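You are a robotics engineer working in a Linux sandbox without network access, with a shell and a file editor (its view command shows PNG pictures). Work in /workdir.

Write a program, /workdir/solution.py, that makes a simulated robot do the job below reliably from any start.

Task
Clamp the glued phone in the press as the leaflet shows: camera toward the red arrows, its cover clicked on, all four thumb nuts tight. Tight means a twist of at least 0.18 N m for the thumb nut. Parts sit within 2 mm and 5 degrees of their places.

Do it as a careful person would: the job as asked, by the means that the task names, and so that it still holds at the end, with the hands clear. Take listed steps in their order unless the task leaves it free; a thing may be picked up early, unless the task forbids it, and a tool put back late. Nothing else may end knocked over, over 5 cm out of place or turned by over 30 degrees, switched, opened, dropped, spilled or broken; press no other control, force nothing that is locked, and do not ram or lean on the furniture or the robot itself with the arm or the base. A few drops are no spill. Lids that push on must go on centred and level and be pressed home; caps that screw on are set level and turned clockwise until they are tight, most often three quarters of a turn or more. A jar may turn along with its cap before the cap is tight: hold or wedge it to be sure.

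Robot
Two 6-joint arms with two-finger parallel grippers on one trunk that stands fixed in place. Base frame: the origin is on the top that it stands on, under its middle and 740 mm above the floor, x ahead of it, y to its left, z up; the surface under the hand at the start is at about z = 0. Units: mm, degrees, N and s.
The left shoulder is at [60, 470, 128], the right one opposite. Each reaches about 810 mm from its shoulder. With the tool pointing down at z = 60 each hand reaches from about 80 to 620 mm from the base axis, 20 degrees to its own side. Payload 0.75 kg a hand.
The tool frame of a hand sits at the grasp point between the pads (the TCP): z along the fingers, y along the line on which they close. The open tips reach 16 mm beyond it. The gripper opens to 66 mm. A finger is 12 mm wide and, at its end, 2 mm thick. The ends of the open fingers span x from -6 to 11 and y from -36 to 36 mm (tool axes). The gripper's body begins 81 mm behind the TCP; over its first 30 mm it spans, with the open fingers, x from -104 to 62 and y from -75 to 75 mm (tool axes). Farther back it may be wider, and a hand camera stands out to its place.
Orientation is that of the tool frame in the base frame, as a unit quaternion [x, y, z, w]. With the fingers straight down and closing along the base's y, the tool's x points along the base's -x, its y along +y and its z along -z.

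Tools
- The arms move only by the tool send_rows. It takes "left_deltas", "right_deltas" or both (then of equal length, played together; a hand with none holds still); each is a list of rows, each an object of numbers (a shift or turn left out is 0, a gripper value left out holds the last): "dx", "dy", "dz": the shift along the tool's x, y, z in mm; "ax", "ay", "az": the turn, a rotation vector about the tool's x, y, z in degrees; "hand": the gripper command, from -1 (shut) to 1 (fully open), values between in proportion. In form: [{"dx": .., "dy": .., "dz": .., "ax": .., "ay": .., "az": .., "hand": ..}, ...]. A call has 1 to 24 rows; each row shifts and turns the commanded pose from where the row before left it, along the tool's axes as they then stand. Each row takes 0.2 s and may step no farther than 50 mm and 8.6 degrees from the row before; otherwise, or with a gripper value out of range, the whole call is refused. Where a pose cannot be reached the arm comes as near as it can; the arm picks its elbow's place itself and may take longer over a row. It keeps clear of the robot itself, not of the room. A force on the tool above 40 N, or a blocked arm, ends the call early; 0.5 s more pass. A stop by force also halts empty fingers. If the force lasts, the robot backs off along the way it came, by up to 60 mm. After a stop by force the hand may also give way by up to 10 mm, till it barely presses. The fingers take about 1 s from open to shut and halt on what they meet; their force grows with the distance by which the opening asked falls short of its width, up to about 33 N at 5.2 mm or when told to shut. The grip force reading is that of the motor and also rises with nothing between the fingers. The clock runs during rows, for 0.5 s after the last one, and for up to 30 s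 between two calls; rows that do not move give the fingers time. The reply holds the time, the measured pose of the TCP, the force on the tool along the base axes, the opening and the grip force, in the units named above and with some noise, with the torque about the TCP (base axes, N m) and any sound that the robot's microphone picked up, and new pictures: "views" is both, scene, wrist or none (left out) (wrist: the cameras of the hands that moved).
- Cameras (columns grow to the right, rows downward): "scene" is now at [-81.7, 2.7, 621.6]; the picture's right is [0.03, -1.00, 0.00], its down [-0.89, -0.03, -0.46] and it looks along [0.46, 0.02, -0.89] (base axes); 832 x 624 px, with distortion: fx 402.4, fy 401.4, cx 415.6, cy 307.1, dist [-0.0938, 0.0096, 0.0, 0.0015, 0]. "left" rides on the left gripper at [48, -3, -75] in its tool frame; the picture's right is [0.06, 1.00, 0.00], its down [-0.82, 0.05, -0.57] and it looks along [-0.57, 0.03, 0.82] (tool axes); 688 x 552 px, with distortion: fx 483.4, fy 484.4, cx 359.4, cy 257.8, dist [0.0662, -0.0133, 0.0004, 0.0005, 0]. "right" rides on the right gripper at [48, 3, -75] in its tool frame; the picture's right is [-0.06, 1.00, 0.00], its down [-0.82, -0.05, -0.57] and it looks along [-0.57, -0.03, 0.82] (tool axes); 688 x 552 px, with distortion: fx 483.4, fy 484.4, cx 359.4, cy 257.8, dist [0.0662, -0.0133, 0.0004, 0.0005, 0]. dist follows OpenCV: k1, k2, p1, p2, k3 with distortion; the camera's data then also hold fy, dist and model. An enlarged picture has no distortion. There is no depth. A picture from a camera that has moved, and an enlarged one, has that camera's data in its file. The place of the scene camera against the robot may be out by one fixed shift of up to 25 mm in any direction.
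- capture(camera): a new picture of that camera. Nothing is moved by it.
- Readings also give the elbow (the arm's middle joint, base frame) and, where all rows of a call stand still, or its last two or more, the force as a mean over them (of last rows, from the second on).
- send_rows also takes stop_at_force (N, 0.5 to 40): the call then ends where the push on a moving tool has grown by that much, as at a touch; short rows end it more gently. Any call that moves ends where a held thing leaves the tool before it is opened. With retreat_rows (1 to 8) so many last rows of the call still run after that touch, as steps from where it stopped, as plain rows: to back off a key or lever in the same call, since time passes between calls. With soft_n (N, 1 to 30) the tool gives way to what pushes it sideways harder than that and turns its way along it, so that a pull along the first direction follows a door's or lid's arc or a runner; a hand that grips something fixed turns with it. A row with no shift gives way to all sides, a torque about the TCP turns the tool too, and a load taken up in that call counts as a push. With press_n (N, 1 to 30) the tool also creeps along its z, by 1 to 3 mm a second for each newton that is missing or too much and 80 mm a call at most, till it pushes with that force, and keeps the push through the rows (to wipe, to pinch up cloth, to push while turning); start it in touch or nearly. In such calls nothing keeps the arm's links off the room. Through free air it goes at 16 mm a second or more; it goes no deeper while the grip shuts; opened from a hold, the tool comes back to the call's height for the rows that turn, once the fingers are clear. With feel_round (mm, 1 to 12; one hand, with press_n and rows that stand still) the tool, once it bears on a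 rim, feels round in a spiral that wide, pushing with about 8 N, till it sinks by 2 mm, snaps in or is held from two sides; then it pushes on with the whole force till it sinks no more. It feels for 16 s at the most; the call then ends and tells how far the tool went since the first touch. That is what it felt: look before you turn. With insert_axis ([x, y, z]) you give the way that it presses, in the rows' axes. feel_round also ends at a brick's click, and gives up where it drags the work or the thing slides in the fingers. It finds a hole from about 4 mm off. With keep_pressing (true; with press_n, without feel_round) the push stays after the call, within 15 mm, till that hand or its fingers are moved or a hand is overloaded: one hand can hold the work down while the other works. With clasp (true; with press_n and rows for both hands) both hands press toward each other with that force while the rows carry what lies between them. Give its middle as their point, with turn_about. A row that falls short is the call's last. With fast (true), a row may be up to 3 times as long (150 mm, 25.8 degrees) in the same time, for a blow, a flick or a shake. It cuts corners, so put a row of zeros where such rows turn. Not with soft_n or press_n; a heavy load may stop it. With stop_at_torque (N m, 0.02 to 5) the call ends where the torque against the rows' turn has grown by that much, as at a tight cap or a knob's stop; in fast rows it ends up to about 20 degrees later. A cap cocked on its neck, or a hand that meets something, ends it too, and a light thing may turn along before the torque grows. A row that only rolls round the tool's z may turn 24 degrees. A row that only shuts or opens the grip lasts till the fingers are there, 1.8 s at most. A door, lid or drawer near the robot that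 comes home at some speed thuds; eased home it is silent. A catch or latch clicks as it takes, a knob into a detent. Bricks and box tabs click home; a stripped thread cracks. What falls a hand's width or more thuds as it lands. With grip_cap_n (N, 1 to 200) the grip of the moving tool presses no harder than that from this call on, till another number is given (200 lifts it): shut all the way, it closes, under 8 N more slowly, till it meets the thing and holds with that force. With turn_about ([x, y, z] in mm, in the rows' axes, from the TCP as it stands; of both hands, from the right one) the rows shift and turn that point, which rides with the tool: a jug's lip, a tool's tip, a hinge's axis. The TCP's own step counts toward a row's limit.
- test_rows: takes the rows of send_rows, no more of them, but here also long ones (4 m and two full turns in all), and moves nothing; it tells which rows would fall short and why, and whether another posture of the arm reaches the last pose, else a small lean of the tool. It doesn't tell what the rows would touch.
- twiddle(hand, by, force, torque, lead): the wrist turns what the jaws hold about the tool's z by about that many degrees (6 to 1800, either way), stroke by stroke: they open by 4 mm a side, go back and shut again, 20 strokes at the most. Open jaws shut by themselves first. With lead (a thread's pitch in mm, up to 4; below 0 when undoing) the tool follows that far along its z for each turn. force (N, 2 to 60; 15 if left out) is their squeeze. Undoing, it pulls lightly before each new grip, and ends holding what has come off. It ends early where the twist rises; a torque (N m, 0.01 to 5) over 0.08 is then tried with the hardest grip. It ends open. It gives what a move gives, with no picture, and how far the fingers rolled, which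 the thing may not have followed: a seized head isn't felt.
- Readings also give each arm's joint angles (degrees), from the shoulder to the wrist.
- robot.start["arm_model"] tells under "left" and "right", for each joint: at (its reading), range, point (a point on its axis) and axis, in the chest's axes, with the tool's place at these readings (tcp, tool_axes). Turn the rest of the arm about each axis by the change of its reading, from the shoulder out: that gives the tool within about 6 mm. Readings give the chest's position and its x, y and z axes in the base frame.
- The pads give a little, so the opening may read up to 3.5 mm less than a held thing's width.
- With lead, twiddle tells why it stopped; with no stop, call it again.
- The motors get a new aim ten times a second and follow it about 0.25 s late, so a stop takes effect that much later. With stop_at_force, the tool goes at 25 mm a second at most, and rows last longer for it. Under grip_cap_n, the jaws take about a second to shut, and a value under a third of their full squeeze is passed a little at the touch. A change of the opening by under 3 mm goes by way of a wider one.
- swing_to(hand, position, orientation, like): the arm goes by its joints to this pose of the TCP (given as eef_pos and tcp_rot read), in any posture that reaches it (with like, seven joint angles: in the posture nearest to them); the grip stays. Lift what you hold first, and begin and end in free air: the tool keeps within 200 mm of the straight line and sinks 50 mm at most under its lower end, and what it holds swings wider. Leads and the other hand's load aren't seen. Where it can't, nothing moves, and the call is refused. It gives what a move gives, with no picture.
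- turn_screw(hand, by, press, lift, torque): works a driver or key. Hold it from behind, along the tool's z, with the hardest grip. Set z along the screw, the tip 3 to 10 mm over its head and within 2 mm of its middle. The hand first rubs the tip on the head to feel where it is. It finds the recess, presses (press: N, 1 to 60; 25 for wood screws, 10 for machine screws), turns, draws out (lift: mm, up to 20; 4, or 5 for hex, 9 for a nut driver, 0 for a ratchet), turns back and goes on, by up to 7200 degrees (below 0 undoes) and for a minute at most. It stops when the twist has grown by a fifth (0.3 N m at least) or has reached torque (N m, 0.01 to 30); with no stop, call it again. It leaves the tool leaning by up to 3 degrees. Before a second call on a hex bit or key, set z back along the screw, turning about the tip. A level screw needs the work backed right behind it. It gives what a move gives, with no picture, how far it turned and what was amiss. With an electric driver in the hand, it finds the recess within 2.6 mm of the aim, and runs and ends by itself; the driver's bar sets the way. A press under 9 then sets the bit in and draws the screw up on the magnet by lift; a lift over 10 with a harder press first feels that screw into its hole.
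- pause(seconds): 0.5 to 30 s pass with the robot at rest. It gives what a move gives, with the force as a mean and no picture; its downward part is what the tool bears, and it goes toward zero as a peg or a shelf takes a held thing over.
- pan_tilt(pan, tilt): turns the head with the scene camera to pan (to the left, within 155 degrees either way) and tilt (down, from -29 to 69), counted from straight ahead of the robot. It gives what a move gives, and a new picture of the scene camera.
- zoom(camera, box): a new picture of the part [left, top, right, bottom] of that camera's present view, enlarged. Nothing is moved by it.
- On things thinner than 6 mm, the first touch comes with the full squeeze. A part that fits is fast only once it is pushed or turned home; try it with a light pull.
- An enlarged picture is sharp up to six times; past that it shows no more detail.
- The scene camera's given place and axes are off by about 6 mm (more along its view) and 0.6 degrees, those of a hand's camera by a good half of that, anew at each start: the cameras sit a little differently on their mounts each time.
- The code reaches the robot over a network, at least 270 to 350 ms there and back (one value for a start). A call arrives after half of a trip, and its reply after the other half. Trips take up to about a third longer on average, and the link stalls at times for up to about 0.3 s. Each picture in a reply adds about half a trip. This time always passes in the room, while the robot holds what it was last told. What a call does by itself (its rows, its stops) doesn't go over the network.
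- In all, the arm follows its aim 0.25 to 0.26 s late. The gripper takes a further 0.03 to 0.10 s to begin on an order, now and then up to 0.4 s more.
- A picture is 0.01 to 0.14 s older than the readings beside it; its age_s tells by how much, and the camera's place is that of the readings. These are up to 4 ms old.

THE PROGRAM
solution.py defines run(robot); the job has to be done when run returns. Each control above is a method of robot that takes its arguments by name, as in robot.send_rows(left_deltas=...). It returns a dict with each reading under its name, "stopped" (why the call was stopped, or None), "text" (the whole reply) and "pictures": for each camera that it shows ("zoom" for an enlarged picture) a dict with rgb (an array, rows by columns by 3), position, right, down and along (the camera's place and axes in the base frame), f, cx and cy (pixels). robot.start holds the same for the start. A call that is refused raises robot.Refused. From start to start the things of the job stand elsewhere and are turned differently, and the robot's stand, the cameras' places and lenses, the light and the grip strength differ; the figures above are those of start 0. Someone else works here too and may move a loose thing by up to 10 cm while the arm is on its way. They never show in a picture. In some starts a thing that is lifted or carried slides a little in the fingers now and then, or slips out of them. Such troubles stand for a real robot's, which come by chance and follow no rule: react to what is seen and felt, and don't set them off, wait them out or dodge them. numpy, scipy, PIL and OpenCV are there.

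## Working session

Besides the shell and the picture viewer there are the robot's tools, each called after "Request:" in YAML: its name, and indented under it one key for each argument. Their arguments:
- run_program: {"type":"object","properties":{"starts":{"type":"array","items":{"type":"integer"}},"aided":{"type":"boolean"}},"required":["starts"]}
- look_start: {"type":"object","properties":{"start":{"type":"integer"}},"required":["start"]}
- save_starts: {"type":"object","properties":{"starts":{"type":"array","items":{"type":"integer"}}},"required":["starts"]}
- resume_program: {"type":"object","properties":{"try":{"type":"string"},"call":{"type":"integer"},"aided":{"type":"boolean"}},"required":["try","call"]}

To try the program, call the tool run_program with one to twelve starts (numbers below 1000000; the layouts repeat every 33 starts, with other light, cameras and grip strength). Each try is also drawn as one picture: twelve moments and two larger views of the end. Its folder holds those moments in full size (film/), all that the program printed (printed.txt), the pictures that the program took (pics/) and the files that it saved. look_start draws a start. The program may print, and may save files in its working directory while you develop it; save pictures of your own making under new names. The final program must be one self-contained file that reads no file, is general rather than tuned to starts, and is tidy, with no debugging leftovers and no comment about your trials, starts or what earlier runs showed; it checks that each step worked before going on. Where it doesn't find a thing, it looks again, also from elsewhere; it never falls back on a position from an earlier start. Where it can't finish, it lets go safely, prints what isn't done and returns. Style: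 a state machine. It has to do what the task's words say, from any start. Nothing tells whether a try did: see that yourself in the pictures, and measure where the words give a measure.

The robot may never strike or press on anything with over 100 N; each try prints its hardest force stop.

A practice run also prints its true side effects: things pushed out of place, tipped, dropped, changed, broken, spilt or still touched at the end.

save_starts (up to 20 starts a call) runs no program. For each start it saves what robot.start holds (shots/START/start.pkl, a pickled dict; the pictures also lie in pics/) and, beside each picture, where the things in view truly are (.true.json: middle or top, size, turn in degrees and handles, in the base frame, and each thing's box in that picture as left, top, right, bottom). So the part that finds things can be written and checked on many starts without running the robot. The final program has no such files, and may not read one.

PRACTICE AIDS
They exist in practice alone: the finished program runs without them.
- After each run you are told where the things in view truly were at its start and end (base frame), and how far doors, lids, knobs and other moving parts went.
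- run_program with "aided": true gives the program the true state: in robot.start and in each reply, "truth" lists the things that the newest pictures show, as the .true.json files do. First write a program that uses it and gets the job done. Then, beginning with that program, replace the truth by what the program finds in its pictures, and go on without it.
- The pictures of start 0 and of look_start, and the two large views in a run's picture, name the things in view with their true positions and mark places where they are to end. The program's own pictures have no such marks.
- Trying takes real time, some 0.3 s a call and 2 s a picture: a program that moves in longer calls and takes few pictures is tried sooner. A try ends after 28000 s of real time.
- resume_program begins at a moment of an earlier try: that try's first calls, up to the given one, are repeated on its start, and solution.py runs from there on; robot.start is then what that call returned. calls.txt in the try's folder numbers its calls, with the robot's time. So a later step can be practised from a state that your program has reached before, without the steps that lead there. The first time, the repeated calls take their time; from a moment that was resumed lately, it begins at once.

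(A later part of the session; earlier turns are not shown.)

```bash
cd /workdir && cat dev/src/55_bench.py dev/src/50_calib.py
```

```text
# ---------------------------------------------------------------------------
# The bench: what lies where, as the scene camera sees it
# ---------------------------------------------------------------------------

CELL = 2.0
MAP_CORNER = np.array([-120.0, -620.0])
MAP_CELLS = (390, 620)
MAP_POINTS = np.moveaxis(np.indices(MAP_CELLS), 0, -1) * CELL + MAP_CORNER
SURVEY_HEIGHT = 10.0
CLUTTER_HEIGHT = 28.0
TABLE_EDGE = -20.0


def cells_of(points):
    cells = np.round((np.asarray(points)[..., :2] - MAP_CORNER) / CELL).astype(int)
    cells = np.clip(cells, 0, np.array(MAP_CELLS) - 1)
    return cells[..., 0], cells[..., 1]


def widened(image, by):
    size = 2 * int(round(by / CELL)) + 1
    return cv2.dilate(image, cv2.getStructuringElement(cv2.MORPH_ELLIPSE, (size, size)))


def despeckled(mask):
    return cv2.morphologyEx(mask.astype(np.uint8), cv2.MORPH_OPEN, np.ones((3, 3)))


def footprint(points, margin=0):
    """The cells of the map that lie under these points' hull."""
    mask = np.zeros(MAP_CELLS, np.uint8)
    corners = np.round((np.asarray(points)[:, 1::-1] - MAP_CORNER[::-1]) / CELL * 16).astype(np.int32)
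    cv2.fillConvexPoly(mask, cv2.convexHull(corners), 1, shift=4)
    return widened(mask, margin) > 0


def top_view(view, height):
    """The picture as a map of the level at this height; black where it shows nothing."""
    pixels = view.pixels(np.dstack([MAP_POINTS, np.full(MAP_CELLS, float(height))]))
    return view.sample(pixels) * view.inside(pixels)[..., None]


def shadow(eye, points, margin):
    """The cells that these points' hull covers in a survey from this eye."""
    return footprint(eye + (points - eye) * ((SURVEY_HEIGHT - eye[2]) / (points[:, 2:] - eye[2])), margin)


def hsv_of(rgb):
    return np.moveaxis(cv2.cvtColor(np.atleast_3d(rgb).reshape(-1, 1, 3), cv2.COLOR_RGB2HSV).reshape(rgb.shape), -1, 0)


class Overview:
    """A picture of a camera as a map of colours. The table's own brightness tells pale from dark."""

    def __init__(self, camera):
        self.camera, self.view = camera, camera.look()
        self.eye = self.view.eye
        self.rgb = cv2.GaussianBlur(top_view(self.view, SURVEY_HEIGHT), (0, 0), 0.6)
        self.hsv = hue, saturation, value = hsv_of(self.rgb)
        self.table = (np.abs(hue - 156) < 14) & (saturation > 0.22) & (saturation < 0.56)
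        self.brightness = np.median(value[self.table]) if self.table.any() else 100.0

    def like(self, kind, hsv=None):
        """Where the map, or these other colours of the same camera, are of this kind's colour."""
        hue, saturation, value = self.hsv if hsv is None else hsv
        own, play, least, most = kind.colour
        alike = (np.abs(wrapped(hue - own)) <= play) & (saturation >= least) & (saturation <= most)
        return alike & (value > (0.85 if kind.pale else 0.3) * self.brightness)

    def coloured(self, view, kind, pose, blockers=()):
        """Whether a picture of this camera shows a part's own colour where it should."""
        face = kind.corners * ([0.987, 0.973, 0] if kind is PHONE else [0.8, 0.8, 0]) + [0, 0, kind.top]
        spots = carry(pose, face * [0.6, 0.6, 0] if kind.round and tilt(pose) > 60 else face)
        seen = ~hidden(view, spots, blockers, 0)
        return self.like(kind, hsv_of(view.colours_at(spots)))[seen].sum() >= 0.4 * seen.sum()


def stencil(outline, yaw, radius, hole=None):
    """A filter that gives a map's mean within this outline, less its hole, turned by yaw."""
    half, fine = int(radius / CELL) + 1, 4
    image = np.zeros(((2 * half + 1) * fine,) * 2, np.float32)
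    for points, value in [(part, 1) for part in outline] + ([] if hole is None else [(hole, 0)]):
        cells = (carry(turn(z=yaw), points)[:, 1::-1] / CELL + half + 0.5) * fine - 0.5
        cv2.fillConvexPoly(image, cv2.convexHull(cells.round().astype(np.int32)), value)
    image = cv2.resize(image, (2 * half + 1,) * 2, interpolation=cv2.INTER_AREA)
    return image / image.sum()


def find_press(view):
    """The press's rough pose in a scene picture: a pale plate on a dark mat, its red marks ahead."""
    top = top_view(view, PLATE_TOP)
    pale = np.log(top.min(-1) + 20)
    pale = np.minimum(pale, np.percentile(pale, 90))
    red = np.clip(top @ RED / (top.max(-1) + 20), 0, 0.4).astype(np.float32)
    plate, marks = PRESS[0].points, [body.points for body in PRESS if body.tint is RED]
    best, pose = -np.inf, None
    for yaw in range(0, 360, 10):
        inner, outer = stencil([plate], yaw, 124), stencil([box(-93, 93, -79, 79, 0, 0)], yaw, 124, plate)
        score = cv2.filter2D(pale, -1, inner - outer) + 2 * cv2.filter2D(red, -1, stencil(marks, yaw, 124) - inner)
        if score.max() > best:
            best = score.max()
            pose = shift(*MAP_POINTS[np.unravel_index(np.argmax(score), MAP_CELLS)], PLATE_TOP) @ turn(z=yaw)
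    return pose


def levelled(pose):
    return shift(*pose[:3, 3]) @ turn(z=heading(pose))


def attitudes(kind, yaw, uneven):
    """The ways in which a part may lie, the likeliest first: how it is turned and how high it is raised."""
    ways = [(turn(z=yaw), raised) for raised in sorted({kind.riser, 0}, reverse=True)]
    if kind.round:
        for slope, count in [(22, 6), (45, 6)] * uneven + [(90, 9)]:
            ways += [(turn(z=bearing) @ turn(y=slope), 0)
                     for bearing in np.arange(count) * (180 if slope == 90 else 360) / count]
    elif uneven:
        slopes = (10, 0), (0, 6), (25, 0), (0, 16), (42, 0), (0, 28), (15, 10), (15, -10)
        ways += [(turn(z=yaw) @ turn(sense * x, sense * y), 0) for x, y in slopes for sense in (1, -1)]
    return ways


def right_way_round(view, kind, pose):
    """The pose, or the one with the part's ends swapped, whichever shows its token."""
    if kind.token is None:
        return pose
    spot, sense = kind.token
    return max(pose, pose @ turn(z=180), key=lambda way: sense * view.colours_at(carry(way, circle(2.5, 0) + spot)).mean())


def tidied(kind, pose):
    """The pose with its top up, set level if it nearly is; a round part's x runs down its slope."""
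    if pose[2, 2] < 0:
        pose = pose @ turn(y=180)
    if tilt(pose) < (2.5 if kind.round else 0.8):
        return levelled(pose)
    if kind.round:
        return shift(*pose[:3, 3]) @ turn(z=np.degrees(np.arctan2(pose[1, 2], pose[0, 2]))) @ turn(y=tilt(pose))
    return pose


class Bench:
    """The press with what is seated in it, the loose parts, and the heights of all that a hand could meet."""

    def __init__(self, rig, press):
        self.rig, self.press = rig, press
        self.seated, self.risers, self.failures = {}, [], []
        self.undisturbed = None
        guess = press @ shift(24, 0, MAT_TOP - PLATE_TOP)
        self.mat = fit(rig.look(), MAT, guess, [20, 20, 0, 0, 0, 2], search=40, slack=5)[0]
        self.survey()

    def contents(self, press=None):
        """The seated parts, as (shape, pose)."""
        press = self.press if press is None else press
        return [(seat.kind.shape, press @ pose) for seat, pose in self.seated.items()]

    def blockers(self, pose):
        """What else could hide a part at this pose."""
        others = [(shape, place) for shape, place in self.contents() if np.linalg.norm((place - pose)[:3, 3]) > 1]
        return [(PRESS, self.press)] + others if np.linalg.norm((pose - self.press)[:2, 3]) < 200 else []

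    def on_stud(self, pose):
        return np.linalg.norm(carry(inverse(self.press), pose[:3, 3])[:2] - STUDS, axis=1).min() < 4

    def survey(self):
        """Map the ground, what is fixed on it and the clutter, from a new picture of the scene camera."""
        self.overview = overview = Overview(self.rig)
        if self.undisturbed is None:
            self.undisturbed = overview.rgb
        _, saturation, value = overview.hsv
        on_mat = footprint(carry(self.mat, MAT[0].points))
        mat = widened(on_mat.astype(np.uint8), 8) & (saturation < 0.42) & (value < 0.9 * overview.brightness)
        self.clutter = despeckled(~overview.table & (mat == 0)) > 0
        self.plain = ~self.clutter

        self.ground = np.where(on_mat, MAT_TOP, 0).astype(np.float32)
        small = [carry(self.mat, peg) for peg in PEGS] + self.risers
        for shape, pose in [(PRESS, self.press)] + self.contents():
            for body in shape:
                points = carry(pose, body.points)
                self.clutter &= ~shadow(overview.eye, points, 6)
                if body.planes is not None and (body is PRESS[0] or shape is not PRESS):
                    self.ground = np.maximum(self.ground, footprint(points) * np.float32(points[:, 2].max()))
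                elif body.planes is not None:
                    small.append(points)
        self.fixed = self.ground
        for points in small:
            self.fixed = np.maximum(self.fixed, footprint(points, 2) * np.float32(points[:, 2].max()))
        self.tall = self.furniture()
        self.clutter &= self.tall == 0

    def furniture(self):
        """The heights of the robot's post and feet and of the leaflet."""
        posts = [((0, 0), 55, 45), ((0, 0), 36, 700)]
        posts += [(arm.shoulder[:2], radius, height) for arm in self.rig.arms for radius, height in ((112, 22), (72, 170))]
        tall = np.max([(np.linalg.norm(MAP_POINTS - middle, axis=-1) < radius) * height
                       for middle, radius, height in posts], 0).astype(np.float32)
        beyond = carry(inverse(self.mat), np.dstack([MAP_POINTS, np.zeros(MAP_CELLS)]))[..., 0] > 150
        paper = despeckled(self.overview.like(COVER) & beyond)
        blobs = [cv2.convexHull(blob) for blob in cv2.findContours(paper, cv2.RETR_EXTERNAL, cv2.CHAIN_APPROX_NONE)[0]]
        blobs = [cv2.approxPolyDP(blob, 3, True)[:, 0] for blob in blobs if cv2.contourArea(blob) * CELL ** 2 > 20000]
        for blob in blobs:
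            corners = blob[:, ::-1] * CELL + MAP_CORNER
            sides = [side for side in zip(corners, np.roll(corners, 1, 0)) if np.linalg.norm(side[0] - side[1]) > 150]
            if sides:
                ends = sorted(min(sides, key=lambda side: side[0][0] + side[1][0]), key=lambda end: end[1])
                along = (ends[1] - ends[0]) / np.linalg.norm(ends[1] - ends[0])
                behind, aside = np.moveaxis((MAP_POINTS - ends[0]) @ [[along[1], along[0]], [-along[0], along[1]]], -1, 0)
                under = (behind > -2) & (aside > -8) & (aside < np.linalg.norm(ends[1] - ends[0]) + 4)
                tall = np.maximum(tall, under * (5 + np.maximum(behind, 0) / np.tan(np.radians(LEAFLET_LEAN))))
        return tall.astype(np.float32)

    def obstacles(self, without=None):
        """The heights of all low things, but for the one whose corners are given."""
        clutter = self.clutter if without is None else self.clutter & ~shadow(self.overview.eye, without, 6)
        return np.maximum(np.maximum(self.fixed, self.tall), clutter * (self.ground + CLUTTER_HEIGHT))

    def likeness(self, kind, overview):
        """A map of where a part of this kind may lie: its colour, but for the press's own and the seated parts'."""
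        alike = overview.like(kind) & (self.tall == 0) & (MAP_POINTS[..., 0] > TABLE_EDGE)
        change = np.abs(overview.rgb - self.undisturbed).max(-1) if overview is self.overview else 0
        doubles = [body.points for body in PRESS if kind.pale or (kind is RING and body.tint is RED)]
        for points in doubles:
            alike &= ~shadow(overview.eye, carry(self.press, points), 3) | (change > 0.12 * overview.brightness)
        for seat, pose in self.seated.items():
            if seat.kind is kind:
                alike &= ~shadow(overview.eye, carry(self.press @ pose, kind.corners), 3)
        return alike.astype(np.float32)

    def candidates(self, kind, overview):
        """Rough poses of what looks like a loose part of this kind, the likeliest first."""
        def grown(by):
            return circle(kind.width / 2 + by, 0) if kind.round else oblong(kind.length + 2 * by, kind.width + 2 * by, 1, 0)

        alike, radius = self.likeness(kind, overview), np.hypot(kind.length, kind.width) / 2 + 20
        yaws = [0] if kind.round else range(0, 180, 6)
        scores = []
        for yaw in yaws:
            if kind is PHONE:
                inner, outer = stencil([grown(1)], yaw, radius, grown(-4)), stencil([grown(-7)], yaw, radius)
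            else:
                inner, outer = stencil([grown(0)], yaw, radius), stencil([grown(14)], yaw, radius, grown(8))
            scores.append(cv2.filter2D(alike, -1, inner - outer))
        score, found = np.max(scores, 0), []
        while score.max() > 0.22 and len(found) < 8:
            cell = np.unravel_index(np.argmax(score), MAP_CELLS)
            pose = shift(*MAP_POINTS[cell], SURVEY_HEIGHT) @ turn(z=yaws[np.argmax([each[cell] for each in scores])])
            score[footprint(carry(pose, grown(0.3 * kind.width + 5)))] = 0
            sight = pose[:3, 3] - overview.eye
            line = overview.eye + sight * (np.arange(90.0, -1, -1)[:, None] - overview.eye[2]) / sight[2]
            pose[:3, 3] = line[np.argmax(line[:, 2] <= self.ground[cells_of(line)] + kind.top)]
            found.append(pose)
        return found

    def resting(self, kind, pose, eye, raised=0):
        """The pose, slid along the line of sight till the part rests on the ground."""
        sight = pose[:3, 3] - eye
        for _ in range(2):
            points = carry(pose, np.vstack([kind.corners * [share, share, 1] for share in (1, 0.7, 0.4)]))
            floors = self.ground[cells_of(points)]
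            lowest = np.argmin(points[:, 2])
            floor = floors[lowest] if 3 < tilt(pose) < 80 else np.percentile(floors, 60)
            pose = shift(*((floor + raised - points[lowest, 2]) * sight / sight[2])) @ pose
        return pose

    def examine(self, kind, rough, overview):
        """The exact pose of a loose part near this rough one, from an enlarged picture; None if it is none."""
        half = np.array([kind.length, kind.width]) / 2 + (22 if kind.round else 12)
        view = overview.camera.look(carry(rough, box(-half[0], half[0], -half[1], half[1], -10, 20)))
        blockers, corners = self.blockers(rough), carry(rough, kind.corners)
        uneven = bool(np.ptp(self.obstacles(corners)[footprint(corners, 6)]) > 1)
        best, best_share = None, 0.58
        for attitude, raised in attitudes(kind, heading(rough), uneven):
            pose = shift(*rough[:3, 3]) @ attitude
            if pose[:3, 2] @ (view.eye - pose[:3, 3]) < 0:
                pose = pose @ turn(y=180)
            propped = tilt(pose) > 1 or (uneven and not raised)
            turns = [8 * propped, 8 * propped, 8]
            pose = self.resting(kind, pose, view.eye, raised)
            pose = fit(view, kind.shape, pose, [8, 8, 0, *turns], blockers, 9, 3)[0]
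            pose = self.resting(kind, right_way_round(view, kind, pose), view.eye, raised)
            spread = [4, 4, 5] if propped and not kind.round else [2, 2, 0.5]
            pose, share = fit(view, kind.shape, pose, spread + turns, blockers, slack=1.2)
            share -= 0.002 * tilt(pose)
            if share > best_share + (0.02 if best is None else 0.06) and overview.coloured(view, kind, pose):
                best, best_share = pose, share
            if best_share > 0.8 and not raised:
                break
        if best is None:
            return None
        return tidied(kind, max(best, self.resting(kind, best, view.eye), key=lambda pose: pose[2, 3]))

    def look_at_press(self, seats):
        """An enlarged picture of the press, by which its pose is kept up to date. These seats may be taken too."""
        for border, search, turns in ((4, 0, []), (40, 35, range(-12, 13, 4)), (110, 105, range(-24, 25, 6))):
            view = self.rig.look(carry(self.press, box(-79 - border, 79 + border, -65 - border, 65 + border, 0, 60)))
            press = self.press
            if search:
                whole = PRESS + [body.moved(pose) for seat, pose in self.seated.items() for body in seat.kind.shape]
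                fits = [fit(view, whole, press @ turn(z=yaw), [30, 30, 0, 0, 0, 4], (), search, 4) for yaw in turns]
                press = max(fits, key=lambda result: result[1])[0]
                view = self.rig.look(carry(press, box(-83, 83, -69, 69, 0, 60)))
            blockers = self.contents(press) + [(seat.kind.shape, press @ seat.pose) for seat in seats]
            press, share = best_fit(view, PRESS, press, [3, 3, 0, 0, 0, 1], blockers, 4)
            if share > 0.5:
                self.press = press
                return view
        raise Setback("the press is not to be seen")

    def locate(self, seat, overview, view, press, blockers=(), search=4):
        """The pose, in the press's frame, of the part at this seat; None if it is not made out.

        The picture shows the press at the given pose. A nut may stand anywhere along its thread.
        """
        kind = seat.kind
        others = [(other.kind.shape, press @ pose) for other, pose in self.seated.items() if other is not seat]
        guess, spread = press @ seat.pose, [2, 2, 0, 0, 0, 2]
        if kind is NUT:
            guess, spread = shift(z=seat.rest / 2) @ guess, [0.3, 0.3, 4, 0, 0, 0]
        pose, share = best_fit(view, kind.shape, guess, spread, [*blockers, (PRESS, press), *others], search)
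        if share > (0.6 if kind.round else 0.75) and overview.coloured(view, kind, pose, others):
            return inverse(press) @ pose
        return None

    def inspect(self, seat, overview, view, press, blockers=()):
        """Note, and tell, whether the seat holds its part."""
        self.seated.pop(seat, None)
        pose = self.locate(seat, overview, view, press, blockers)
        if pose is not None:
            miss = np.abs(difference(pose, seat.pose))
            if np.hypot(*miss[:2]) < min(1.7, seat.play + 0.2) and miss[2] < 10 and (seat.kind.round or miss[5] < 3):
                self.seated[seat] = pose
        return seat in self.seated

    def strayed(self, seat, view):
        """Measure a seated part anew in a picture of the scene camera; tells whether it has left its place."""
        pose = self.locate(seat, self.overview, view, self.press, search=10)
        if pose is None:
            return False
        self.seated[seat] = pose
        return self.offset(seat) > seat.play + 0.3 or abs(heading(inverse(seat.pose) @ pose)) > 3

    def offset(self, seat):
        return np.linalg.norm((self.seated[seat] - seat.pose)[:2, 3])
# ---------------------------------------------------------------------------
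# Calibration: the press is the gauge for both arms and for the scene camera
# ---------------------------------------------------------------------------

# Views of the press: the hand's turn, its lean outward and sideways, and its height.
GAUGE_VIEWS = [(0, 5, 0, 160), (-35, 5, 22, 130), (-75, 15, -15, 170), (-115, 28, 5, 130), (-30, -12, -12, 130),
               (20, 20, -22, 140), (65, 12, 20, 130), (110, 28, -5, 160), (45, -5, 0, 200)]


def colour_cast(view, press):
    """The colour in which this picture shows the press's grey plate."""
    plate = np.median(view.colours_at(carry(press, circle(30, 0))), 0)
    return plate / plate.mean()


class Calibration:
    """Finds the joints' offsets, the cameras' mounts and the press's pose from pictures of the press."""

    ARM_SPREAD = np.r_[[2.5] * 6, [2.5] * 3, [0.3] * 3, 3, 3, 1.5]
    PRESS_SPREAD = np.array([15, 15, 1.5])
    SIGHT_SPREAD = np.array([0.3, 0.3, 0.3, 0.1, 0.1, 0.1])

    def __init__(self, rig, press):
        self.rig, self.first_press, self.press = rig, press, press
        self.sightings = []
        self.values = np.zeros(3 + 2 * len(self.ARM_SPREAD))

    def adopt(self, values):
        self.press = nudged(self.first_press, np.r_[values[:2], 0, 0, 0, values[2]])
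        for arm, own in zip(self.rig.arms, values[3:].reshape(2, -1)):
            arm.offsets, arm.mount, arm.footing = own[:6], nudged(arm.given_mount, own[6:12]), shift(*own[12:])

    def equations(self, arm, angles, camera):
        """How far a sighting is from the model, 120 mm ahead of the camera, and how the values change that."""
        seen, eye = self.press @ camera @ shift(z=120), arm.tool_at(angles) @ arm.mount
        ahead = eye @ shift(z=120)
        tool, by_joints = arm.chain.rates(angles + arm.offsets, carry(arm.mount, [0, 0, 120]))
        by_press = np.zeros((6, 3))
        by_press[:2, :2], by_press[:, 2] = np.eye(2), turning(UP, seen[:3, 3] - self.press[:3, 3])
        by_mount = [np.r_[axis, 0, 0, 0] for axis in tool[:3, :3].T]
        by_mount += [turning(axis, ahead[:3, 3] - eye[:3, 3]) for axis in tool[:3, :3].T]
        by_arm = np.c_[by_joints, np.array(by_mount).T, np.eye(6)[:, :3]]
        rates = np.hstack([-by_press] + [by_arm * (other is arm) for other in self.rig.arms])
        return difference(seen, ahead) / self.SIGHT_SPREAD, rates / self.SIGHT_SPREAD[:, None]

    def solve(self):
        spread = np.r_[self.PRESS_SPREAD, self.ARM_SPREAD, self.ARM_SPREAD]
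        for softness in (100, 30, 10, 3, 3):
            misses, rates = map(np.concatenate, zip(*(self.equations(*entry) for entry in self.sightings)))
            weighted = rates.T / (1 + (misses / softness) ** 2)
            self.values += np.linalg.solve(weighted @ rates + np.diag(spread ** -2),
                                           weighted @ misses - self.values / spread ** 2)
            self.adopt(self.values)

    def sight(self, arm):
        """Add a picture of the press from where the arm stands."""
        view = arm.look()
        known = sum(entry[0] is arm for entry in self.sightings)
        doubt = (45, 20, 15, 10)[min(known, 3)]
        seen, share = fit(view, PRESS, self.press, [doubt] * 3 + [6] * 3, [arm.fingers], doubt, 8)
        seen, share = fit(view, PRESS, seen, [10] * 3 + [4] * 3, [arm.fingers], slack=3)
        if share > 0.6:
            if not known:
                arm.white = arm.white * colour_cast(view, seen)
            self.sightings.append((arm, arm.angles, inverse(seen) @ view.pose))
            self.solve()

    def calibrate(self, arm):
        for stance in GAUGE_VIEWS:
            pose = arm.looking_at(self.press[:3, 3], *stance)
            if pose is not None:
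                arm.go(pose, opening=FULL_OPENING)
                self.sight(arm)
        if sum(entry[0] is arm for entry in self.sightings) < 5:
            raise Setback(f"the {arm.side} camera did not make out the press often enough")
```

```bash
cd /workdir && cat dev/src/20_vision.py dev/hooks.py dev/wrap.py dev/build.py
```

```text
# ---------------------------------------------------------------------------
# Vision: fitting the outlines of known shapes to the edges in a picture
# ---------------------------------------------------------------------------

BRIGHT = np.array([1, 1, 1]) / 3
DARK = -BRIGHT
RED = np.array([1, -0.5, -0.5])


class View:
    """A picture, freed of the camera's colour cast `white`, with its lens and with the camera's pose."""

    def __init__(self, picture, pose, white=1.0):
        self.rgb = (np.asarray(picture["rgb"]) / white).astype(np.float32)
        self.height, self.width = self.rgb.shape[:2]
        self.pose, self.blurs = pose, {}
        self.focal = np.array([picture["f"], picture.get("fy", picture["f"])], float)
        self.centre = np.array([picture["cx"], picture["cy"]], float)
        self.lens = np.array(picture.get("dist", [0] * 5), float)

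    @staticmethod
    def given_pose(picture):
        return framed([picture["right"], picture["down"], picture["along"]], picture["position"])

    @property
    def eye(self):
        return self.pose[:3, 3]

    def local(self, points):
        return (np.asarray(points, float) - self.eye) @ self.pose[:3, :3]

    def pixels(self, points):
        local = self.local(points)
        depth = np.maximum(local[..., 2], 1)
        x, y = local[..., 0] / depth, local[..., 1] / depth
        k1, k2, p1, p2, k3 = self.lens
        r2 = np.minimum(x * x + y * y, 2.5)
        gain = 1 + r2 * (k1 + r2 * (k2 + r2 * k3))
        bent = np.stack([x * gain + 2 * p1 * x * y + p2 * (r2 + 2 * x * x),
                         y * gain + p1 * (r2 + 2 * y * y) + 2 * p2 * x * y], -1)
        return bent * self.focal + self.centre

    def pixels_per_mm(self, point):
        return self.focal[0] / max(self.local(point)[2], 1)

    def inside(self, pixels, border=0):
        return ((pixels >= border) & (pixels <= np.array([self.width, self.height]) - 1 - border)).all(-1)

    def sample(self, pixels, image=None):
        pixels = np.asarray(pixels, np.float32)
        return cv2.remap(self.rgb if image is None else image, pixels[..., 0], pixels[..., 1],
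                         cv2.INTER_LINEAR, borderMode=cv2.BORDER_REPLICATE)

    def colours_at(self, points):
        return self.sample(self.pixels(points)[None])[0]

    def blurred(self, sigma):
        if sigma not in self.blurs:
            self.blurs[sigma] = cv2.GaussianBlur(self.rgb, (0, 0), sigma)
        return self.blurs[sigma]

    def box_round(self, points):
        """The box in the picture, 4 to 3 and at most a sixfold enlargement, that holds these points."""
        pixels = self.pixels(points)
        low, high = pixels.min(0), pixels.max(0)
        full = np.array([self.width, self.height], float)
        half = full * np.clip(((high - low) / full).max(), 1 / 6, 0.9) / 2
        middle = np.clip((low + high) / 2, half, full - half)
        return [int(round(v)) for v in (*(middle - half), *(middle + half))]


class Body:
    """A convex solid, or a flat patch that is seen from the side `facing`.

    `tint` weighs the colours so that the inside of its outline is the brighter side (None: any contrast).
    The outline lower than `above` is left out, and the true one may be off by `roughness`.
    """

    def __init__(self, points, tint=None, facing=None, above=-np.inf, roughness=0.2):
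        self.points = np.asarray(points, float)
        self.tint, self.facing, self.above, self.roughness = tint, facing, above, roughness
        self.planes = None if facing is not None else np.unique(ConvexHull(self.points).equations.round(5), axis=0)
        self.middle = (self.points.min(0) + self.points.max(0)) / 2
        self.radius = np.linalg.norm(self.points - self.middle, axis=1).max()

    def moved(self, pose):
        facing = None if self.facing is None else pose[:3, :3] @ self.facing
        return Body(carry(pose, self.points), self.tint, facing, self.above, self.roughness)

    def hides(self, eye, rays, lengths, margin):
        """Which of these rays from the eye pass through the body, grown by the margin, before their ends."""
        result = np.zeros(len(rays), bool)
        if self.planes is None:
            return result
        toward = self.middle - eye
        near = toward @ toward - (rays @ toward) ** 2 < (self.radius + 2 * margin) ** 2
        if near.any():
            slope = rays[near] @ self.planes[:, :3].T + 1e-9
            crossing = (margin - self.planes[:, :3] @ eye - self.planes[:, 3]) / slope
            enters = np.where(slope < 0, crossing, 0).max(1)
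            leaves = np.where(slope > 0, crossing, np.inf).min(1)
            result[near] = (enters < leaves) & (enters < lengths[near] - 4 * margin - 0.5)
        return result

    def outline(self, view, pose, spacing):
        """Points along the silhouette, and a step onward from each, in the body's own frame."""
        local = view.local(carry(pose, self.points))
        flat = local[:, :2] / np.maximum(local[:, 2:], 1) * view.focal
        first = cv2.convexHull(flat.astype(np.float32), returnPoints=False)[:, 0]
        second = np.roll(first, -1)
        lengths = np.linalg.norm(flat[second] - flat[first], axis=1)
        ends = np.cumsum(lengths)
        count = int(np.clip(ends[-1] / spacing, 10, 160))
        along = (np.arange(count) + 0.5) * ends[-1] / count
        side = np.searchsorted(ends, along)
        left = ends[side] - along
        edges = (self.points[second] - self.points[first])[side]
        points = self.points[second][side] - edges * (left / lengths[side])[:, None]
        corner = (lengths[side] > 12) & (np.minimum(left, lengths[side] - left) < 2)
        keep = ~corner & (points[:, 2] >= self.above)
        return points[keep], edges[keep] * 0.01


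class Outline:
    """The visible silhouette points of a shape (a list of bodies) at some pose."""

    def __init__(self, view, shape, pose, blockers=(), spacing=5):
        eye = carry(inverse(pose), view.eye)
        margin = 2.5 / view.pixels_per_mm(pose[:3, 3])
        parts = [(np.zeros((0, 3)), np.zeros((0, 3)), np.zeros((0, 4)))]
        for body in shape:
            if body.facing is not None and (eye - body.points[0]) @ body.facing <= 0:
                continue
            points, steps = body.outline(view, pose, spacing)
            places, others = carry(pose, points), [other for other in shape if other is not body]
            seen = view.inside(view.pixels(places), 4) & ~hidden(view, places, [(others, pose)], margin)
            tint = np.zeros(3) if body.tint is None else body.tint
            parts.append((points[seen], steps[seen], np.tile([*tint, body.roughness], (seen.sum(), 1))))
        points, steps, traits = (np.vstack(column) for column in zip(*parts))
        seen = ~hidden(view, carry(pose, points), blockers, margin + 0.7)
        self.points, self.tints, self.roughness = points[seen], traits[seen, :3], traits[seen, 3]
        self.pixels = view.pixels(carry(pose, self.points))
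        along = view.pixels(carry(pose, self.points + steps[seen])) - self.pixels
        along /= np.linalg.norm(along, axis=1, keepdims=True) + 1e-12
        self.along, self.normals = along, np.c_[along[:, 1], -along[:, 0]]

    def contrast(self, step):
        """Edge strength from the colour step (inside less outside) at each point."""
        tinted = np.einsum("n...c,nc->n...", step, self.tints)
        plain = np.sqrt((step * step).mean(-1))
        return np.where(self.tints.any(1).reshape((-1,) + (1,) * (plain.ndim - 1)), tinted, plain)

    def best_shift(self, view, radius):
        """The shift in the picture, within the radius, that lays the outline on the most contrast."""
        stride = max(1.5, radius / 14)
        grid = np.arange(-radius, radius + 0.01, stride)
        shifts = np.stack(np.meshgrid(grid, grid), -1).reshape(-1, 2)
        image = view.blurred(round(0.8 * stride, 1))
        places, across = self.pixels[:, None] + shifts, self.normals[:, None] * stride
        step = view.sample(places - across, image) - view.sample(places + across, image)
        score = np.clip(self.contrast(step), -25, 25).sum(0)
        return shifts[np.argmax(score * (1 - 0.15 * (shifts ** 2).sum(1) / radius ** 2))]

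    def nearest_edges(self, view, reach):
        """How far out along its normal each point's edge lies, and how strong that is."""
        offsets = np.arange(-reach - 2, reach + 2.01, 0.5)
        places = self.pixels[:, None] + self.normals[:, None] * offsets[:, None]
        profile = sum(view.sample(places + self.along[:, None] * side) for side in (-1.3, 0, 1.3)) / 3
        strength = self.contrast(profile[:, :-4] - profile[:, 4:])
        profile = 255 * (profile / 255) ** 1.5
        slope = cv2.GaussianBlur(self.contrast(profile[:, :-4] - profile[:, 4:]), (5, 1), 1.0)
        offsets = offsets[3:-3]
        peaks = (slope[:, 1:-1] >= slope[:, :-2]) & (slope[:, 1:-1] > slope[:, 2:])
        strength = np.where(peaks, strength[:, 1:-1], 0)
        best = np.argmax(np.sqrt(np.maximum(strength, 0)) * np.exp(-0.4 * (offsets / reach) ** 2), 1)
        rows = np.arange(len(best))
        before, peak, after = slope[rows, best], slope[rows, best + 1], slope[rows, best + 2]
        fraction = np.clip((before - after) / np.minimum(before - 2 * peak + after, -1e-6), -1, 1)
        return offsets[best] + 0.25 * fraction, strength[rows, best]


def hidden(view, points, blockers, margin):
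    """Which points are hidden by the blockers, a list of (shape, pose)."""
    result = np.zeros(len(points), bool)
    for shape, pose in blockers:
        back = inverse(pose)
        eye = carry(back, view.eye)
        rays = carry(back, points) - eye
        lengths = np.linalg.norm(rays, axis=1)
        rays /= lengths[:, None]
        for body in shape:
            result |= body.hides(eye, rays, lengths, margin)
    return result


def fit(view, shape, guess, spread, blockers=(), search=0.0, slack=1.5):
    """The shape's pose that fits the picture, and the share of its outline that lies on edges.

    `spread` says how far the guess may be out (three shifts, three turns, base axes), `search`
    how many mm to look around for the shape, `slack` how many mm its outline may then still be off.
    """
    spread = np.asarray(spread, float) + 1e-3
    scale = view.pixels_per_mm(guess[:3, 3])
    pose = guess

    def rates(points):
        places = carry(pose, points)
        base = view.pixels(places)
        by_shift = np.stack([view.pixels(places + 0.1 * axis) - base for axis in np.eye(3)], -1) / 0.1
        by_turn = np.cross((places - pose[:3, 3])[:, None], by_shift) * np.pi / 180
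        return np.concatenate([by_shift, by_turn], -1)

    if search:
        outline = Outline(view, shape, pose, blockers, 8)
        if len(outline.points) < 8:
            return guess, 0.0
        rate = rates(outline.points).mean(0) * spread
        move = rate.T @ np.linalg.solve(rate @ rate.T, outline.best_shift(view, search * scale))
        pose = nudged(pose, move * spread)
    reach = max(slack * scale, 3.0)
    for reach in [*np.geomspace(reach, 3, 2 + int(np.log(reach / 3) / 0.5)), 3]:
        outline = Outline(view, shape, pose, blockers)
        if len(outline.points) < 8:
            return guess, 0.0
        play = np.maximum(1.2, outline.roughness * scale)
        offsets, strength = outline.nearest_edges(view, max(reach, 1.5 * play.max()))
        edges = outline.pixels + outline.normals * offsets[:, None]
        trust = np.clip((strength - 5) / 10, 0, 1) / ((play / 3) ** 2 * max(1, len(edges) / 40))
        rate = np.einsum("nk,nkj->nj", outline.normals, rates(outline.points))
        for softness in (0.6, 0.3, 0.2, 0.2):
            misses = ((edges - view.pixels(carry(pose, outline.points))) * outline.normals).sum(1)
            weights = trust / (1 + (misses / np.maximum(softness * reach, 0.6 * play)) ** 2)
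            matrix = rate.T @ (rate * weights[:, None]) + np.diag(spread ** -2)
            pull = rate.T @ (weights * misses) + difference(guess, pose) / spread ** 2
            pose = nudged(pose, np.linalg.solve(matrix, pull))
    return pose, float(np.mean((np.abs(misses) < play) & (strength > 8)))


def best_fit(view, shape, guess, spread, blockers=(), search=5.0):
    """The best of several fits, each of which starts more freely than the one before."""
    best = guess, 0.0
    for wide, slack, turns in ((0, 1, 0), (search, 1, 0), (0, 1.5, 1), (search, 2.5, 1)):
        pose = fit(view, shape, guess, np.multiply(spread, [1, 1, 1] + [turns] * 3), blockers, wide, slack)[0]
        pose, share = fit(view, shape, pose, spread, blockers, slack=0.6)
        if share > best[1] + 0.04:
            best = pose, share
        if best[1] > 0.9:
            break
    return best

import io, glob
_G = globals()
class _P(pickle.Pickler):
    def persistent_id(s, o):
        if isinstance(o, Recorder): return 'robot'
        if isinstance(o, type) and _G.get(o.__name__) is o and o.__module__ == Job.__module__: return o.__name__
        if isinstance(o, Kind): return next(k for k, v in _G.items() if v is o)
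def _load(path, robot):
    u = pickle.Unpickler(open(path, 'rb')); u.persistent_load = lambda k: robot if k == 'robot' else _G[k]
    return u.load()
def print(*a): log('PRINT', *a); builtins.print(*a)
_NAMES = {'green pad': 'green press pad', 'phone': 'glued phone', 'cover': 'white phone cover', 'orange pad': 'orange press pad', 'bar': 'press bar', 'sleeve': 'stop sleeve', 'ring': 'buffer ring', 'nut': 'thumb nut'}
def _truth(kind, near):
    T = Dev.truth
    if not T: return ''
    T = T['things'] if isinstance(T, dict) else T
    c = [t for t in T if t['name'] == _NAMES[kind.name]]
    if not c: return ''
    t = min(c, key=lambda t: np.linalg.norm(np.array(t['centre']) - near[:3, 3]))
    return f"TRUE {t['centre']} yaw {t.get('yaw')} tilt {t.get('tilt')}"
def _state(name):
    f = getattr(Job, name)
    def g(s):
        m = s.move; Dev.job = s
        log('==', name, '' if m is None else f'{m.kind.name} {m.arm.side} from {m.source[:3,3]} t{tilt(m.source):.0f} to {m.target[:3,3]} lean {tilt(m.grasp):.0f} cost {m.cost:.1f} {"seat" if m.seat else "relay"}')
        if Dev.dir:
            os.makedirs('states', exist_ok=True)
            if s.rig.scene is not None: s.rig.scene.blurs = {}
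            b = io.BytesIO(); _P(b).dump((s, name, getattr(s.rig.robot, 'start'))); import gzip
            open(f'states/{Dev.n}.pkl', 'wb').write(b.getvalue()) if name in SAVE else None
        return f(s)
    g.__name__ = name; setattr(Job, name, g)
SAVE = ('survey', 'click', 'tighten', 'recover', 'finish', 'insert')
for _n in ('calibrate', 'survey', 'search', 'fetch', 'set_down', 'insert', 'lay_cover', 'check', 'click', 'straighten', 'tighten', 'recover', 'finish', 'give_up'):
    if hasattr(Job, _n): _state(_n)
def _spy(cls, name, say):
    f = getattr(cls, name)
    def g(s, *a, **k):
        r = f(s, *a, **k); log('  ', name, say(s, r, *a, **k)); return r
    setattr(cls, name, g)
def _tip(arm): return carry(inverse(Dev.job.bench.press) @ arm.tool, [0, 0, 16])
_spy(Bench, 'strayed', lambda s, r, x, v: f'{r} {difference(s.seated[x], x.pose)[[0, 1, 5]]} {_truth(x.kind, s.press @ x.pose)} {_truth(PHONE, s.press)}')
_spy(Arm, 'edge', lambda s, r, goal, point, **k: f'{s.miss(goal, point)} tilt {difference(goal, s.tool)[3:5]} {k}')
_spy(Arm, 'set_opening', lambda s, r, o, **k: f'{o} -> {s.opening}')
_spy(Job, 'look_in_hand', lambda s, r, v: f'{r} {difference(s.held, inverse(s.move.grasp))} w {s.move.arm.opening} est {(s.move.arm.tool @ s.held)[:3,3]} {_truth(s.move.kind, s.move.arm.tool @ s.held)}')
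_spy(Job, 'lower', lambda s, r, *a: f'{r} at {(inverse(s.bench.press) @ s.move.arm.tool @ s.held)[:3,3]}')
_spy(Job, 'sight_seat', lambda s, r: f'off {difference(r, s.move.target)} part in seat {difference(s.move.arm.tool @ s.held, r)}')
_spy(Arm, 'settle', lambda s, r, *a, **k: f'{s.miss(*a[:2])}')
_spy(Bench, 'inspect', lambda s, r, x, *a: f'{x.kind.name} {difference(s.seated[x], x.pose)[[0, 1, 2, 5]] if x in s.seated else "NOT SEATED"} {_truth(x.kind, s.press @ x.pose)} press {s.press[:2, 3]} {heading(s.press):.2f}')
_spy(Arm, 'roll_to', lambda s, r, *a, **k: f'{a[0]:.0f} at {s.rolled:.0f} twist {r} w {s.opening} tip-in-press {_tip(s)} {_truth(NUT, s.tool)}')
_spy(Job, 'sits', lambda s, r: f'{r}')
_spy(Calibration, 'calibrate', lambda s, r, arm: f'{s.press[:3,3]} {heading(s.press):.2f} n {len(s.sightings)} rms {np.sqrt((M(s)**2).mean(0))}')
_fresh = _run
def _run(robot):
    if robot.start['time_s'] < 0.5: return _fresh(robot)
    run_, n = open('/workdir/dev/resume.txt').read().split()
    job, name, start = _load(f'/workdir/runs/{run_}/states/{n}.pkl', robot)
    robot.start = start; Dev.n = int(n)
    if 'resumed' in _G: return resumed(job, name)
    job.run(getattr(job, name))


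# ======== dev only ========
import pickle, os, sys, time, traceback, builtins
np.set_printoptions(precision=2, suppress=True, floatmode='fixed', linewidth=200)
class Dev:
    n = 0; t = 0.0; out = None; rec = None; truth = None; k = 0; dir = '.'
def log(*a):
    builtins.print(f'[{Dev.n} {Dev.t:.0f}s]', *a, file=Dev.out or sys.stdout, flush=True)
class Recorder:
    def __init__(s, robot):
        s._r = robot; s.start = robot.start; s.Refused = robot.Refused
        s._keep('start', {}, robot.start)
    def _keep(s, name, kw, r):
        if Dev.rec is None: return
        q = dict(r) if isinstance(r, dict) else r
        if isinstance(r, dict) and r.get('pictures'):
            q['pictures'] = {c: {k: v for k, v in p.items() if k != 'rgb'} for c, p in r['pictures'].items()}
        pickle.dump((Dev.n, name, kw, q), Dev.rec); Dev.rec.flush()
    def __getattr__(s, name):
        f = getattr(s._r, name)
        def call(**kw):
            try: r = f(**kw)
            except s.Refused as e:
                log('REFUSED', name, e); s._keep(name, kw, 'refused: ' + str(e)); raise
            Dev.n += 1; Dev.t = r.get('time_s', Dev.t)
            if r.get('truth'): Dev.truth = r['truth']
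            if r.get('stopped'): log('STOPPED', name, r['stopped'])
            for line in r.get('text', '').split('\n'):
                if any(w in line for w in ('sound', 'heard', 'click', 'thud', 'crack')): log('SOUND', line)
            s._keep(name, kw, r)
            return r
        return call
def overlay(view, shape, pose, blockers=(), guess=None, label=''):
    im = np.ascontiguousarray(view.rgb[..., ::-1].clip(0, 255)).astype(np.uint8)
    o = Outline(view, shape, pose, blockers)
    if guess is not None:
        for u in Outline(view, shape, guess, blockers, 12).pixels: cv2.circle(im, tuple(int(x * 16) for x in u), 12, (255, 128, 0), -1, cv2.LINE_AA, 4)
    if len(o.pixels):
        d, g = o.nearest_edges(view, 3)
        for u, a, b in zip(o.pixels, d, g):
            cv2.circle(im, tuple(int(x * 16) for x in u), 14, (0, 255, 0) if abs(a) < 1.2 and b > 8 else (255, 0, 255), -1, cv2.LINE_AA, 4)
    cv2.putText(im, label, (4, 16 if len(label) > 30 else 40), 0, .55 if len(label) > 30 else 1.4, (0, 255, 255), 1 if len(label) > 30 else 3, cv2.LINE_AA)
    return im
def _shown(f):
    def g(view, shape, guess, spread, blockers=(), *a, **k):
        pose, share = f(view, shape, guess, spread, blockers, *a, **k)
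        who = sys._getframe(1).f_code.co_name
        if Dev.dir and who not in ('examine', 'sight', 'best_fit'):
            Dev.k += 1
            os.makedirs(Dev.dir + '/dbg', exist_ok=True)
            cv2.imwrite(f'{Dev.dir}/dbg/{Dev.n:04d}_{Dev.k}_{who}.jpg', overlay(view, shape, pose, blockers, guess, f'{Dev.n} {who} {share:.2f} d={difference(pose, guess)}'), [1, 80])
            log('     fit', who, f'{share:.2f}', difference(pose, guess))
        return pose, share
    return g
fit = _shown(fit); best_fit = _shown(best_fit)
_run = run
def run(robot):
    Dev.out = open('log.txt', 'w'); Dev.rec = open('calls.pkl', 'wb')
    t = time.process_time()
    try: _run(Recorder(robot))
    except Exception:
        log(traceback.format_exc()); builtins.print(traceback.format_exc()[-600:])
    log('cpu', round(time.process_time() - t))
def M(cal): return np.array([cal.equations(*e)[0] for e in cal.sightings])*cal.SIGHT_SPREAD
#!/usr/bin/env python3
# build.py final | dev | <experiment.py>
import glob,sys,os
what=sys.argv[1]
text='\n\n'.join(open(f).read() for f in sorted(glob.glob('/workdir/dev/src/*.py'))).replace('Rotation\n\n\n#','Rotation\n\n#')
if what not in('final','dev'): text+='\n\n'+open(what).read()
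if what!='final':
    text+=open('/workdir/dev/wrap.py').read()
    if os.path.exists('/workdir/dev/hooks.py'): text+=open('/workdir/dev/hooks.py').read()
compile(text,'solution.py','exec')
open('/workdir/solution.py','w').write(text); print(len(text.split('\n')),'lines')
```

```bash
cd /workdir && cat dev/core.py dev/ed.py dev/lg.sh tmp/t12.py; ls tmp dev runs
```

```text
import glob,pickle,json,sys,os,time
_src=sorted(glob.glob('/workdir/dev/src/*.py'))
for _f in _src: exec(compile(open(_f).read(),_f,'exec'))
np.set_printoptions(precision=2,suppress=True,floatmode='fixed',linewidth=200)
class Still:
    class Refused(Exception): pass
    def __init__(s,n): s.start=pickle.load(open(f'/workdir/shots/{n}/start.pkl','rb'))
def truth(n): return json.load(open(f'/workdir/shots/{n}/pics/000_scene.true.json'))['things']
def calls(run):
    """recorded calls of a run: list of (n,name,kw,reply); pictures get 'file'"""
    f=open(f'{run}/calls.pkl','rb'); out=[]
    try:
        while True: out.append(pickle.load(f))
    except Exception: pass
    files=sorted(glob.glob(f'{run}/pics/*.png'),key=lambda p:int(os.path.basename(p).split('_')[0]))
    for n,name,kw,r in out:
        if isinstance(r,dict):
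            for c,p in r.get('pictures',{}).items():
                g=next((x for x in files if x.endswith(f'_{c}.png')),None); p['file']=g
                if g: files.remove(g)
    return out
def load(r):
    return dict(r,pictures={c:dict(p,rgb=cv2.imread(p['file'])[...,::-1]) for c,p in r.get('pictures',{}).items()})
class End(BaseException): pass
class Replay:
    class Refused(Exception): pass
    def __init__(s,run,stop=10**9): s.C=calls(run); s.start=load(s.C[0][3]); s.i=1; s.stop=stop
    def __getattr__(s,name):
        def call(**kw):
            if s.i>=len(s.C) or s.C[s.i][0]>s.stop: raise End()
            n,nm,k,r=s.C[s.i]; s.i+=1; s.n=n
            if nm!=name: print('replay differs at',n,nm,name); raise End()
            if isinstance(r,str): raise s.Refused(r)
            return load(r)
        return call
def montage(ims,cols,w,path):
    ims=[cv2.imread(i) if isinstance(i,str) else i for i in ims]; h=int(w*.76)
    ims=[cv2.resize(i,(w,h),interpolation=cv2.INTER_AREA) for i in ims]
    while len(ims)%cols: ims.append(ims[0]*0)
    cv2.imwrite(path,np.vstack([np.hstack(ims[i:i+cols]) for i in range(0,len(ims),cols)]),[1,88])
def tiles(run):
    c=pickle.load(open(f'{run}/cal.pkl','rb')); C=calls(run); k=max(i for i,e in enumerate(C) if e[1]=='capture' and e[2]['camera']=='scene')
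    return c,View(load(C[k][3])['pictures']['scene'],c['scene']),[View(load(e[3])['pictures']['zoom'],c['scene']) for e in C[k+1:] if e[1]=='zoom' and e[2]['camera']=='scene']
def ortho(views,x0,x1,y0,y1,z,res):
    g=np.dstack([*np.meshgrid(np.arange(x1,x0,-res),np.arange(y1,y0,-res),indexing='ij')]); g=np.dstack([g,np.full(g.shape[:2],z)])
    im=np.zeros(g.shape,np.float32)
    for v in views:
        u=v.pixels(g); m=v.inside(u,2); im[m]=v.sample(u)[m]
    return np.ascontiguousarray(im[...,::-1]).astype(np.uint8)
def M(cal): return np.array([cal.equations(*e)[0] for e in cal.sightings])*cal.SIGHT_SPREAD
def views(run):
    out=[]
    for t,d,a,b in pickle.load(open(f'{run}/views.pkl','rb')):
        v=View.__new__(View); v.__dict__.update(d); v.blurs={}; v.rgb=v.rgb.astype(np.float32); out.append((t,v,a,b))
    return out
def bgr(v,label=''):
    im=np.ascontiguousarray(v.rgb[...,::-1]).astype(np.uint8); cv2.putText(im,label,(4,20),0,.7,(0,255,255),2); return im
_w=open('/workdir/dev/wrap.py').read(); exec(_w[_w.index('def overlay'):_w.index('def _shown')])
KINDS={'green press pad':GREEN_PAD,'glued phone':PHONE,'white phone cover':COVER,'orange press pad':ORANGE_PAD,'press bar':BAR,'stop sleeve':SLEEVE,'buffer ring':RING,'thumb nut':NUT}
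def tpose(t):
    k=KINDS[t['name']]; return k,shift(*t['centre'])@turn(z=0 if k.round else t['yaw']+(0 if k is BAR else 90))
def truetiles(st,run='runs/009_start%d'):
    c,s,T=tiles(run%st); ph=[t for t in truth(st%33) if t['name']=='glued phone'][0]['centre']
    P=shift(310,ph[1]-142,16); W=P@inverse(c['press'])
    for v in [s]+T: v.pose=W@v.pose
    return P,s,T
class TileRig(Rig):
    """scene camera emulated from stored tiles"""
    def __init__(s,st,run='runs/009_start%d'):
        Rig.__init__(s,Still(st%33)); s.P,s.scene,s.T=truetiles(st,run)
    def look(s,points=None):
        if points is None: return s.scene
        l,t,r,b=s.scene.box_round(points); k=832/(r-l); mid=points.mean(0)
        v=View(dict(rgb=np.zeros((624,832,3)),f=s.scene.focal[0]*k,cx=0,cy=0),s.scene.pose); v.centre=np.array([416,312])-v.pixels(mid)
        d=np.dstack([(np.moveaxis(np.indices((624,832)),0,-1)[...,::-1]-v.centre)/v.focal,np.ones((624,832))]); X=carry(v.pose,d*500); best=np.full((624,832),9.)
        for w in [s.scene]+s.T:
            if w is not s.scene and np.abs(w.pixels(mid)-[416,312]).max()>1100: continue
            u=w.pixels(X); m=np.abs((u-[416,312])/[414,310]).max(-1); m=np.where(m<1,m,10) if w is not s.scene else m*0+5
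            k=m<best; v.rgb[k]=w.sample(u)[k]; best[k]=m[k]
        return v
class ShotRig(Rig):
    """scene camera replayed from an x3 run"""
    def __init__(s,st,run='runs/011_start%d'):
        Rig.__init__(s,Still(st%33)); V=views(run%st); s.scene=V[0][1]; s.P=V[0][3]; s.Z=[(a,v) for t,v,a,b in V if t=='z']
        w=colour_cast(s.scene,s.P)
        for t,v,a,b in V: v.rgb/=w
    def look(s,points=None):
        if points is None: return s.scene
        m=points.mean(0); w=np.ptp(s.scene.pixels(points),axis=0).max()
        v=min(s.Z,key=lambda z:np.linalg.norm((z[0]-m)[:2]))[1]; [z[1].blurs.clear() for z in s.Z]; return v
def pic(run,n):
    """file of the first picture taken at or after call n"""
    return next(p['file'] for e in calls('/workdir/runs/'+run) if e[0]>=n and isinstance(e[3],dict) for p in e[3].get('pictures',{}).values())
def state(run,n):
    """the last pickled job at or before call n"""
    ks=sorted(int(os.path.basename(f)[:-4]) for f in glob.glob(f'/workdir/runs/{run}/states/*.pkl')); k=max(x for x in ks if x<=n)
    class U(pickle.Unpickler):
        def persistent_load(s,k): return None if k=='robot' else globals()[k]
    return U(open(f'/workdir/runs/{run}/states/{k}.pkl','rb')).load()[0]
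def wrist_views(run,first,last):
    """(call, job, arm, view) for the wrist pictures in this range of calls; the job as last pickled"""
    for n,name,kw,r in calls('/workdir/runs/'+run):
        if n<first-6 or n>last or not isinstance(r,dict): continue
        if 'left_eef_pos' in r and name not in('capture','zoom'): rd=r
        if n>=first and name=='capture' and kw['camera']!='scene':
            job=state(run,n); arm=job.rig.arms[kw['camera']=='right']; arm.read(rd); p=load(r)['pictures'][arm.side]
            yield n,job,arm,View(p,arm.tool@arm.mount)
def sub(p,*pairs):
    p='/workdir/dev/src/'+p; s=open(p).read()
    for a,b in pairs:
        assert a in s,(p,a)
        s=s.replace(a,b)
    open(p,'w').write(s)
def between(p,a,b,new):
    p='/workdir/dev/src/'+p; s=open(p).read(); i=s.index(a); j=s.index(b,i) if b else len(s)
    open(p,'w').write(s[:i]+new+s[j:])
#!/bin/bash
# lg.sh RUN [from-call] [grep -v pattern]
awk -v n=${2:-0} '{split(substr($1,2),a," "); if (a[1]+0>=n || $1 !~ /^\[/) print}' /workdir/runs/$1/log.txt | grep -Ev "${3:-fit (calibrate|aim|__init__)|== survey|== insert|aim \[}" | sed -E 's/ [0-9]+s\]/]/; s/ +/ /g; s/\[ /[/g; s/\{.*wiggle.: ([0-9.]+).*\}/w\1/; s/\{.down.: False\}/lat/; s/\{\}//' | cut -c1-170
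exec(open('/workdir/dev/core.py').read())
for st in map(int,sys.argv[1:]):
    rig=ShotRig(st); t0=time.time(); b=Bench(rig,rig.P); T=truth(st%33); line=f'{st} press y {rig.P[1,3]}'
    for step in leaflet_steps():
        k=step[0].kind; got=[]
        for t in T:
            if KINDS[t['name']] is not k: continue
            G=tpose(t)[1]
            if t['tilt']>2: G=b.examine(k,G,b.overview)
            got.append(G)
        got.sort(key=lambda p:-p[1,3]); seats=sorted(step,key=lambda s:-s.pose[1,3])
        line+=f'\n  {k.name}:'
        for G,s in zip(got,seats):
            t1=time.time(); m=plan(b,G,s)
            if m is None: line+=f' NONE{G[:2,3].round()}'; continue
            tool=m.source@m.grasp
            line+=f' {m.arm.side[0]}{"" if m.seat else "R"+str(m.target[:2,3].astype(int))} c{m.cost:.1f} l{tilt(m.grasp):.0f}'+(f' t{tilt(G):.0f}' if tilt(G)>1 else '')+(f' ({time.time()-t1:.0f}s)' if time.time()-t1>1.5 else '')+';'
        for s in step: b.seated[s]=s.pose
        b.survey()
    print(line.replace('\n',''),flush=True); del rig,b
dev:
a1.py
ba.py
ba2.py
build.py
cal.py
cases.py
core.py
e1.py
e2.py
e3.py
e4.py
e5.py
ed.py
fing.py
hooks.py
kin.py
lg.sh
lib0.py
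lib1.py
plot.py
resume.txt
src
src_020
src_021
vis0.py
wrap.py
x1.py
x2.py
x3.py
x4.py
x5.py
xs.py

runs:
003_start0
004_start0
005_start1
005_start4
005_start6
006_start1
006_start2
007_start1
008_start1
009_start0
009_start10
009_start5
009_start6
010_start10
011_start10
011_start11
011_start12
011_start15
011_start18
011_start19
011_start21
011_start24
011_start28
011_start4
011_start5
011_start7
012_start0
013_start0
014_start0
015_start0
016_start0
016_start10
016_start12
017_start0
017_start12
017_start2
018_start2
019_start2
020_start0
020_start10
020_start12
020_start5
021_start0
021_start10
021_start12
021_start18
021_start24
021_start28
021_start4
021_start5

tmp:
a.jpg
a.png
b.jpg
b.png
ba.pkl
cal_020_start0.pkl
cal_020_start5.pkl
m.jpg
m.py
m0.jpg
m12.jpg
m18.jpg
m24.jpg
m30.jpg
m6.jpg
o1.txt
o2.txt
prof
s1.py
t1.py
t10.py
t11.py
t12.py
t13.py
t14.py
t15.py
t16.py
t17.py
t18.py
t19.py
t2.py
t20.py
t21.py
t22.py
t3.py
t4.py
t5.py
t6.py
t7.py
t8.py
t9.py
v1.py
v2.py
v3.py
v4.py
```

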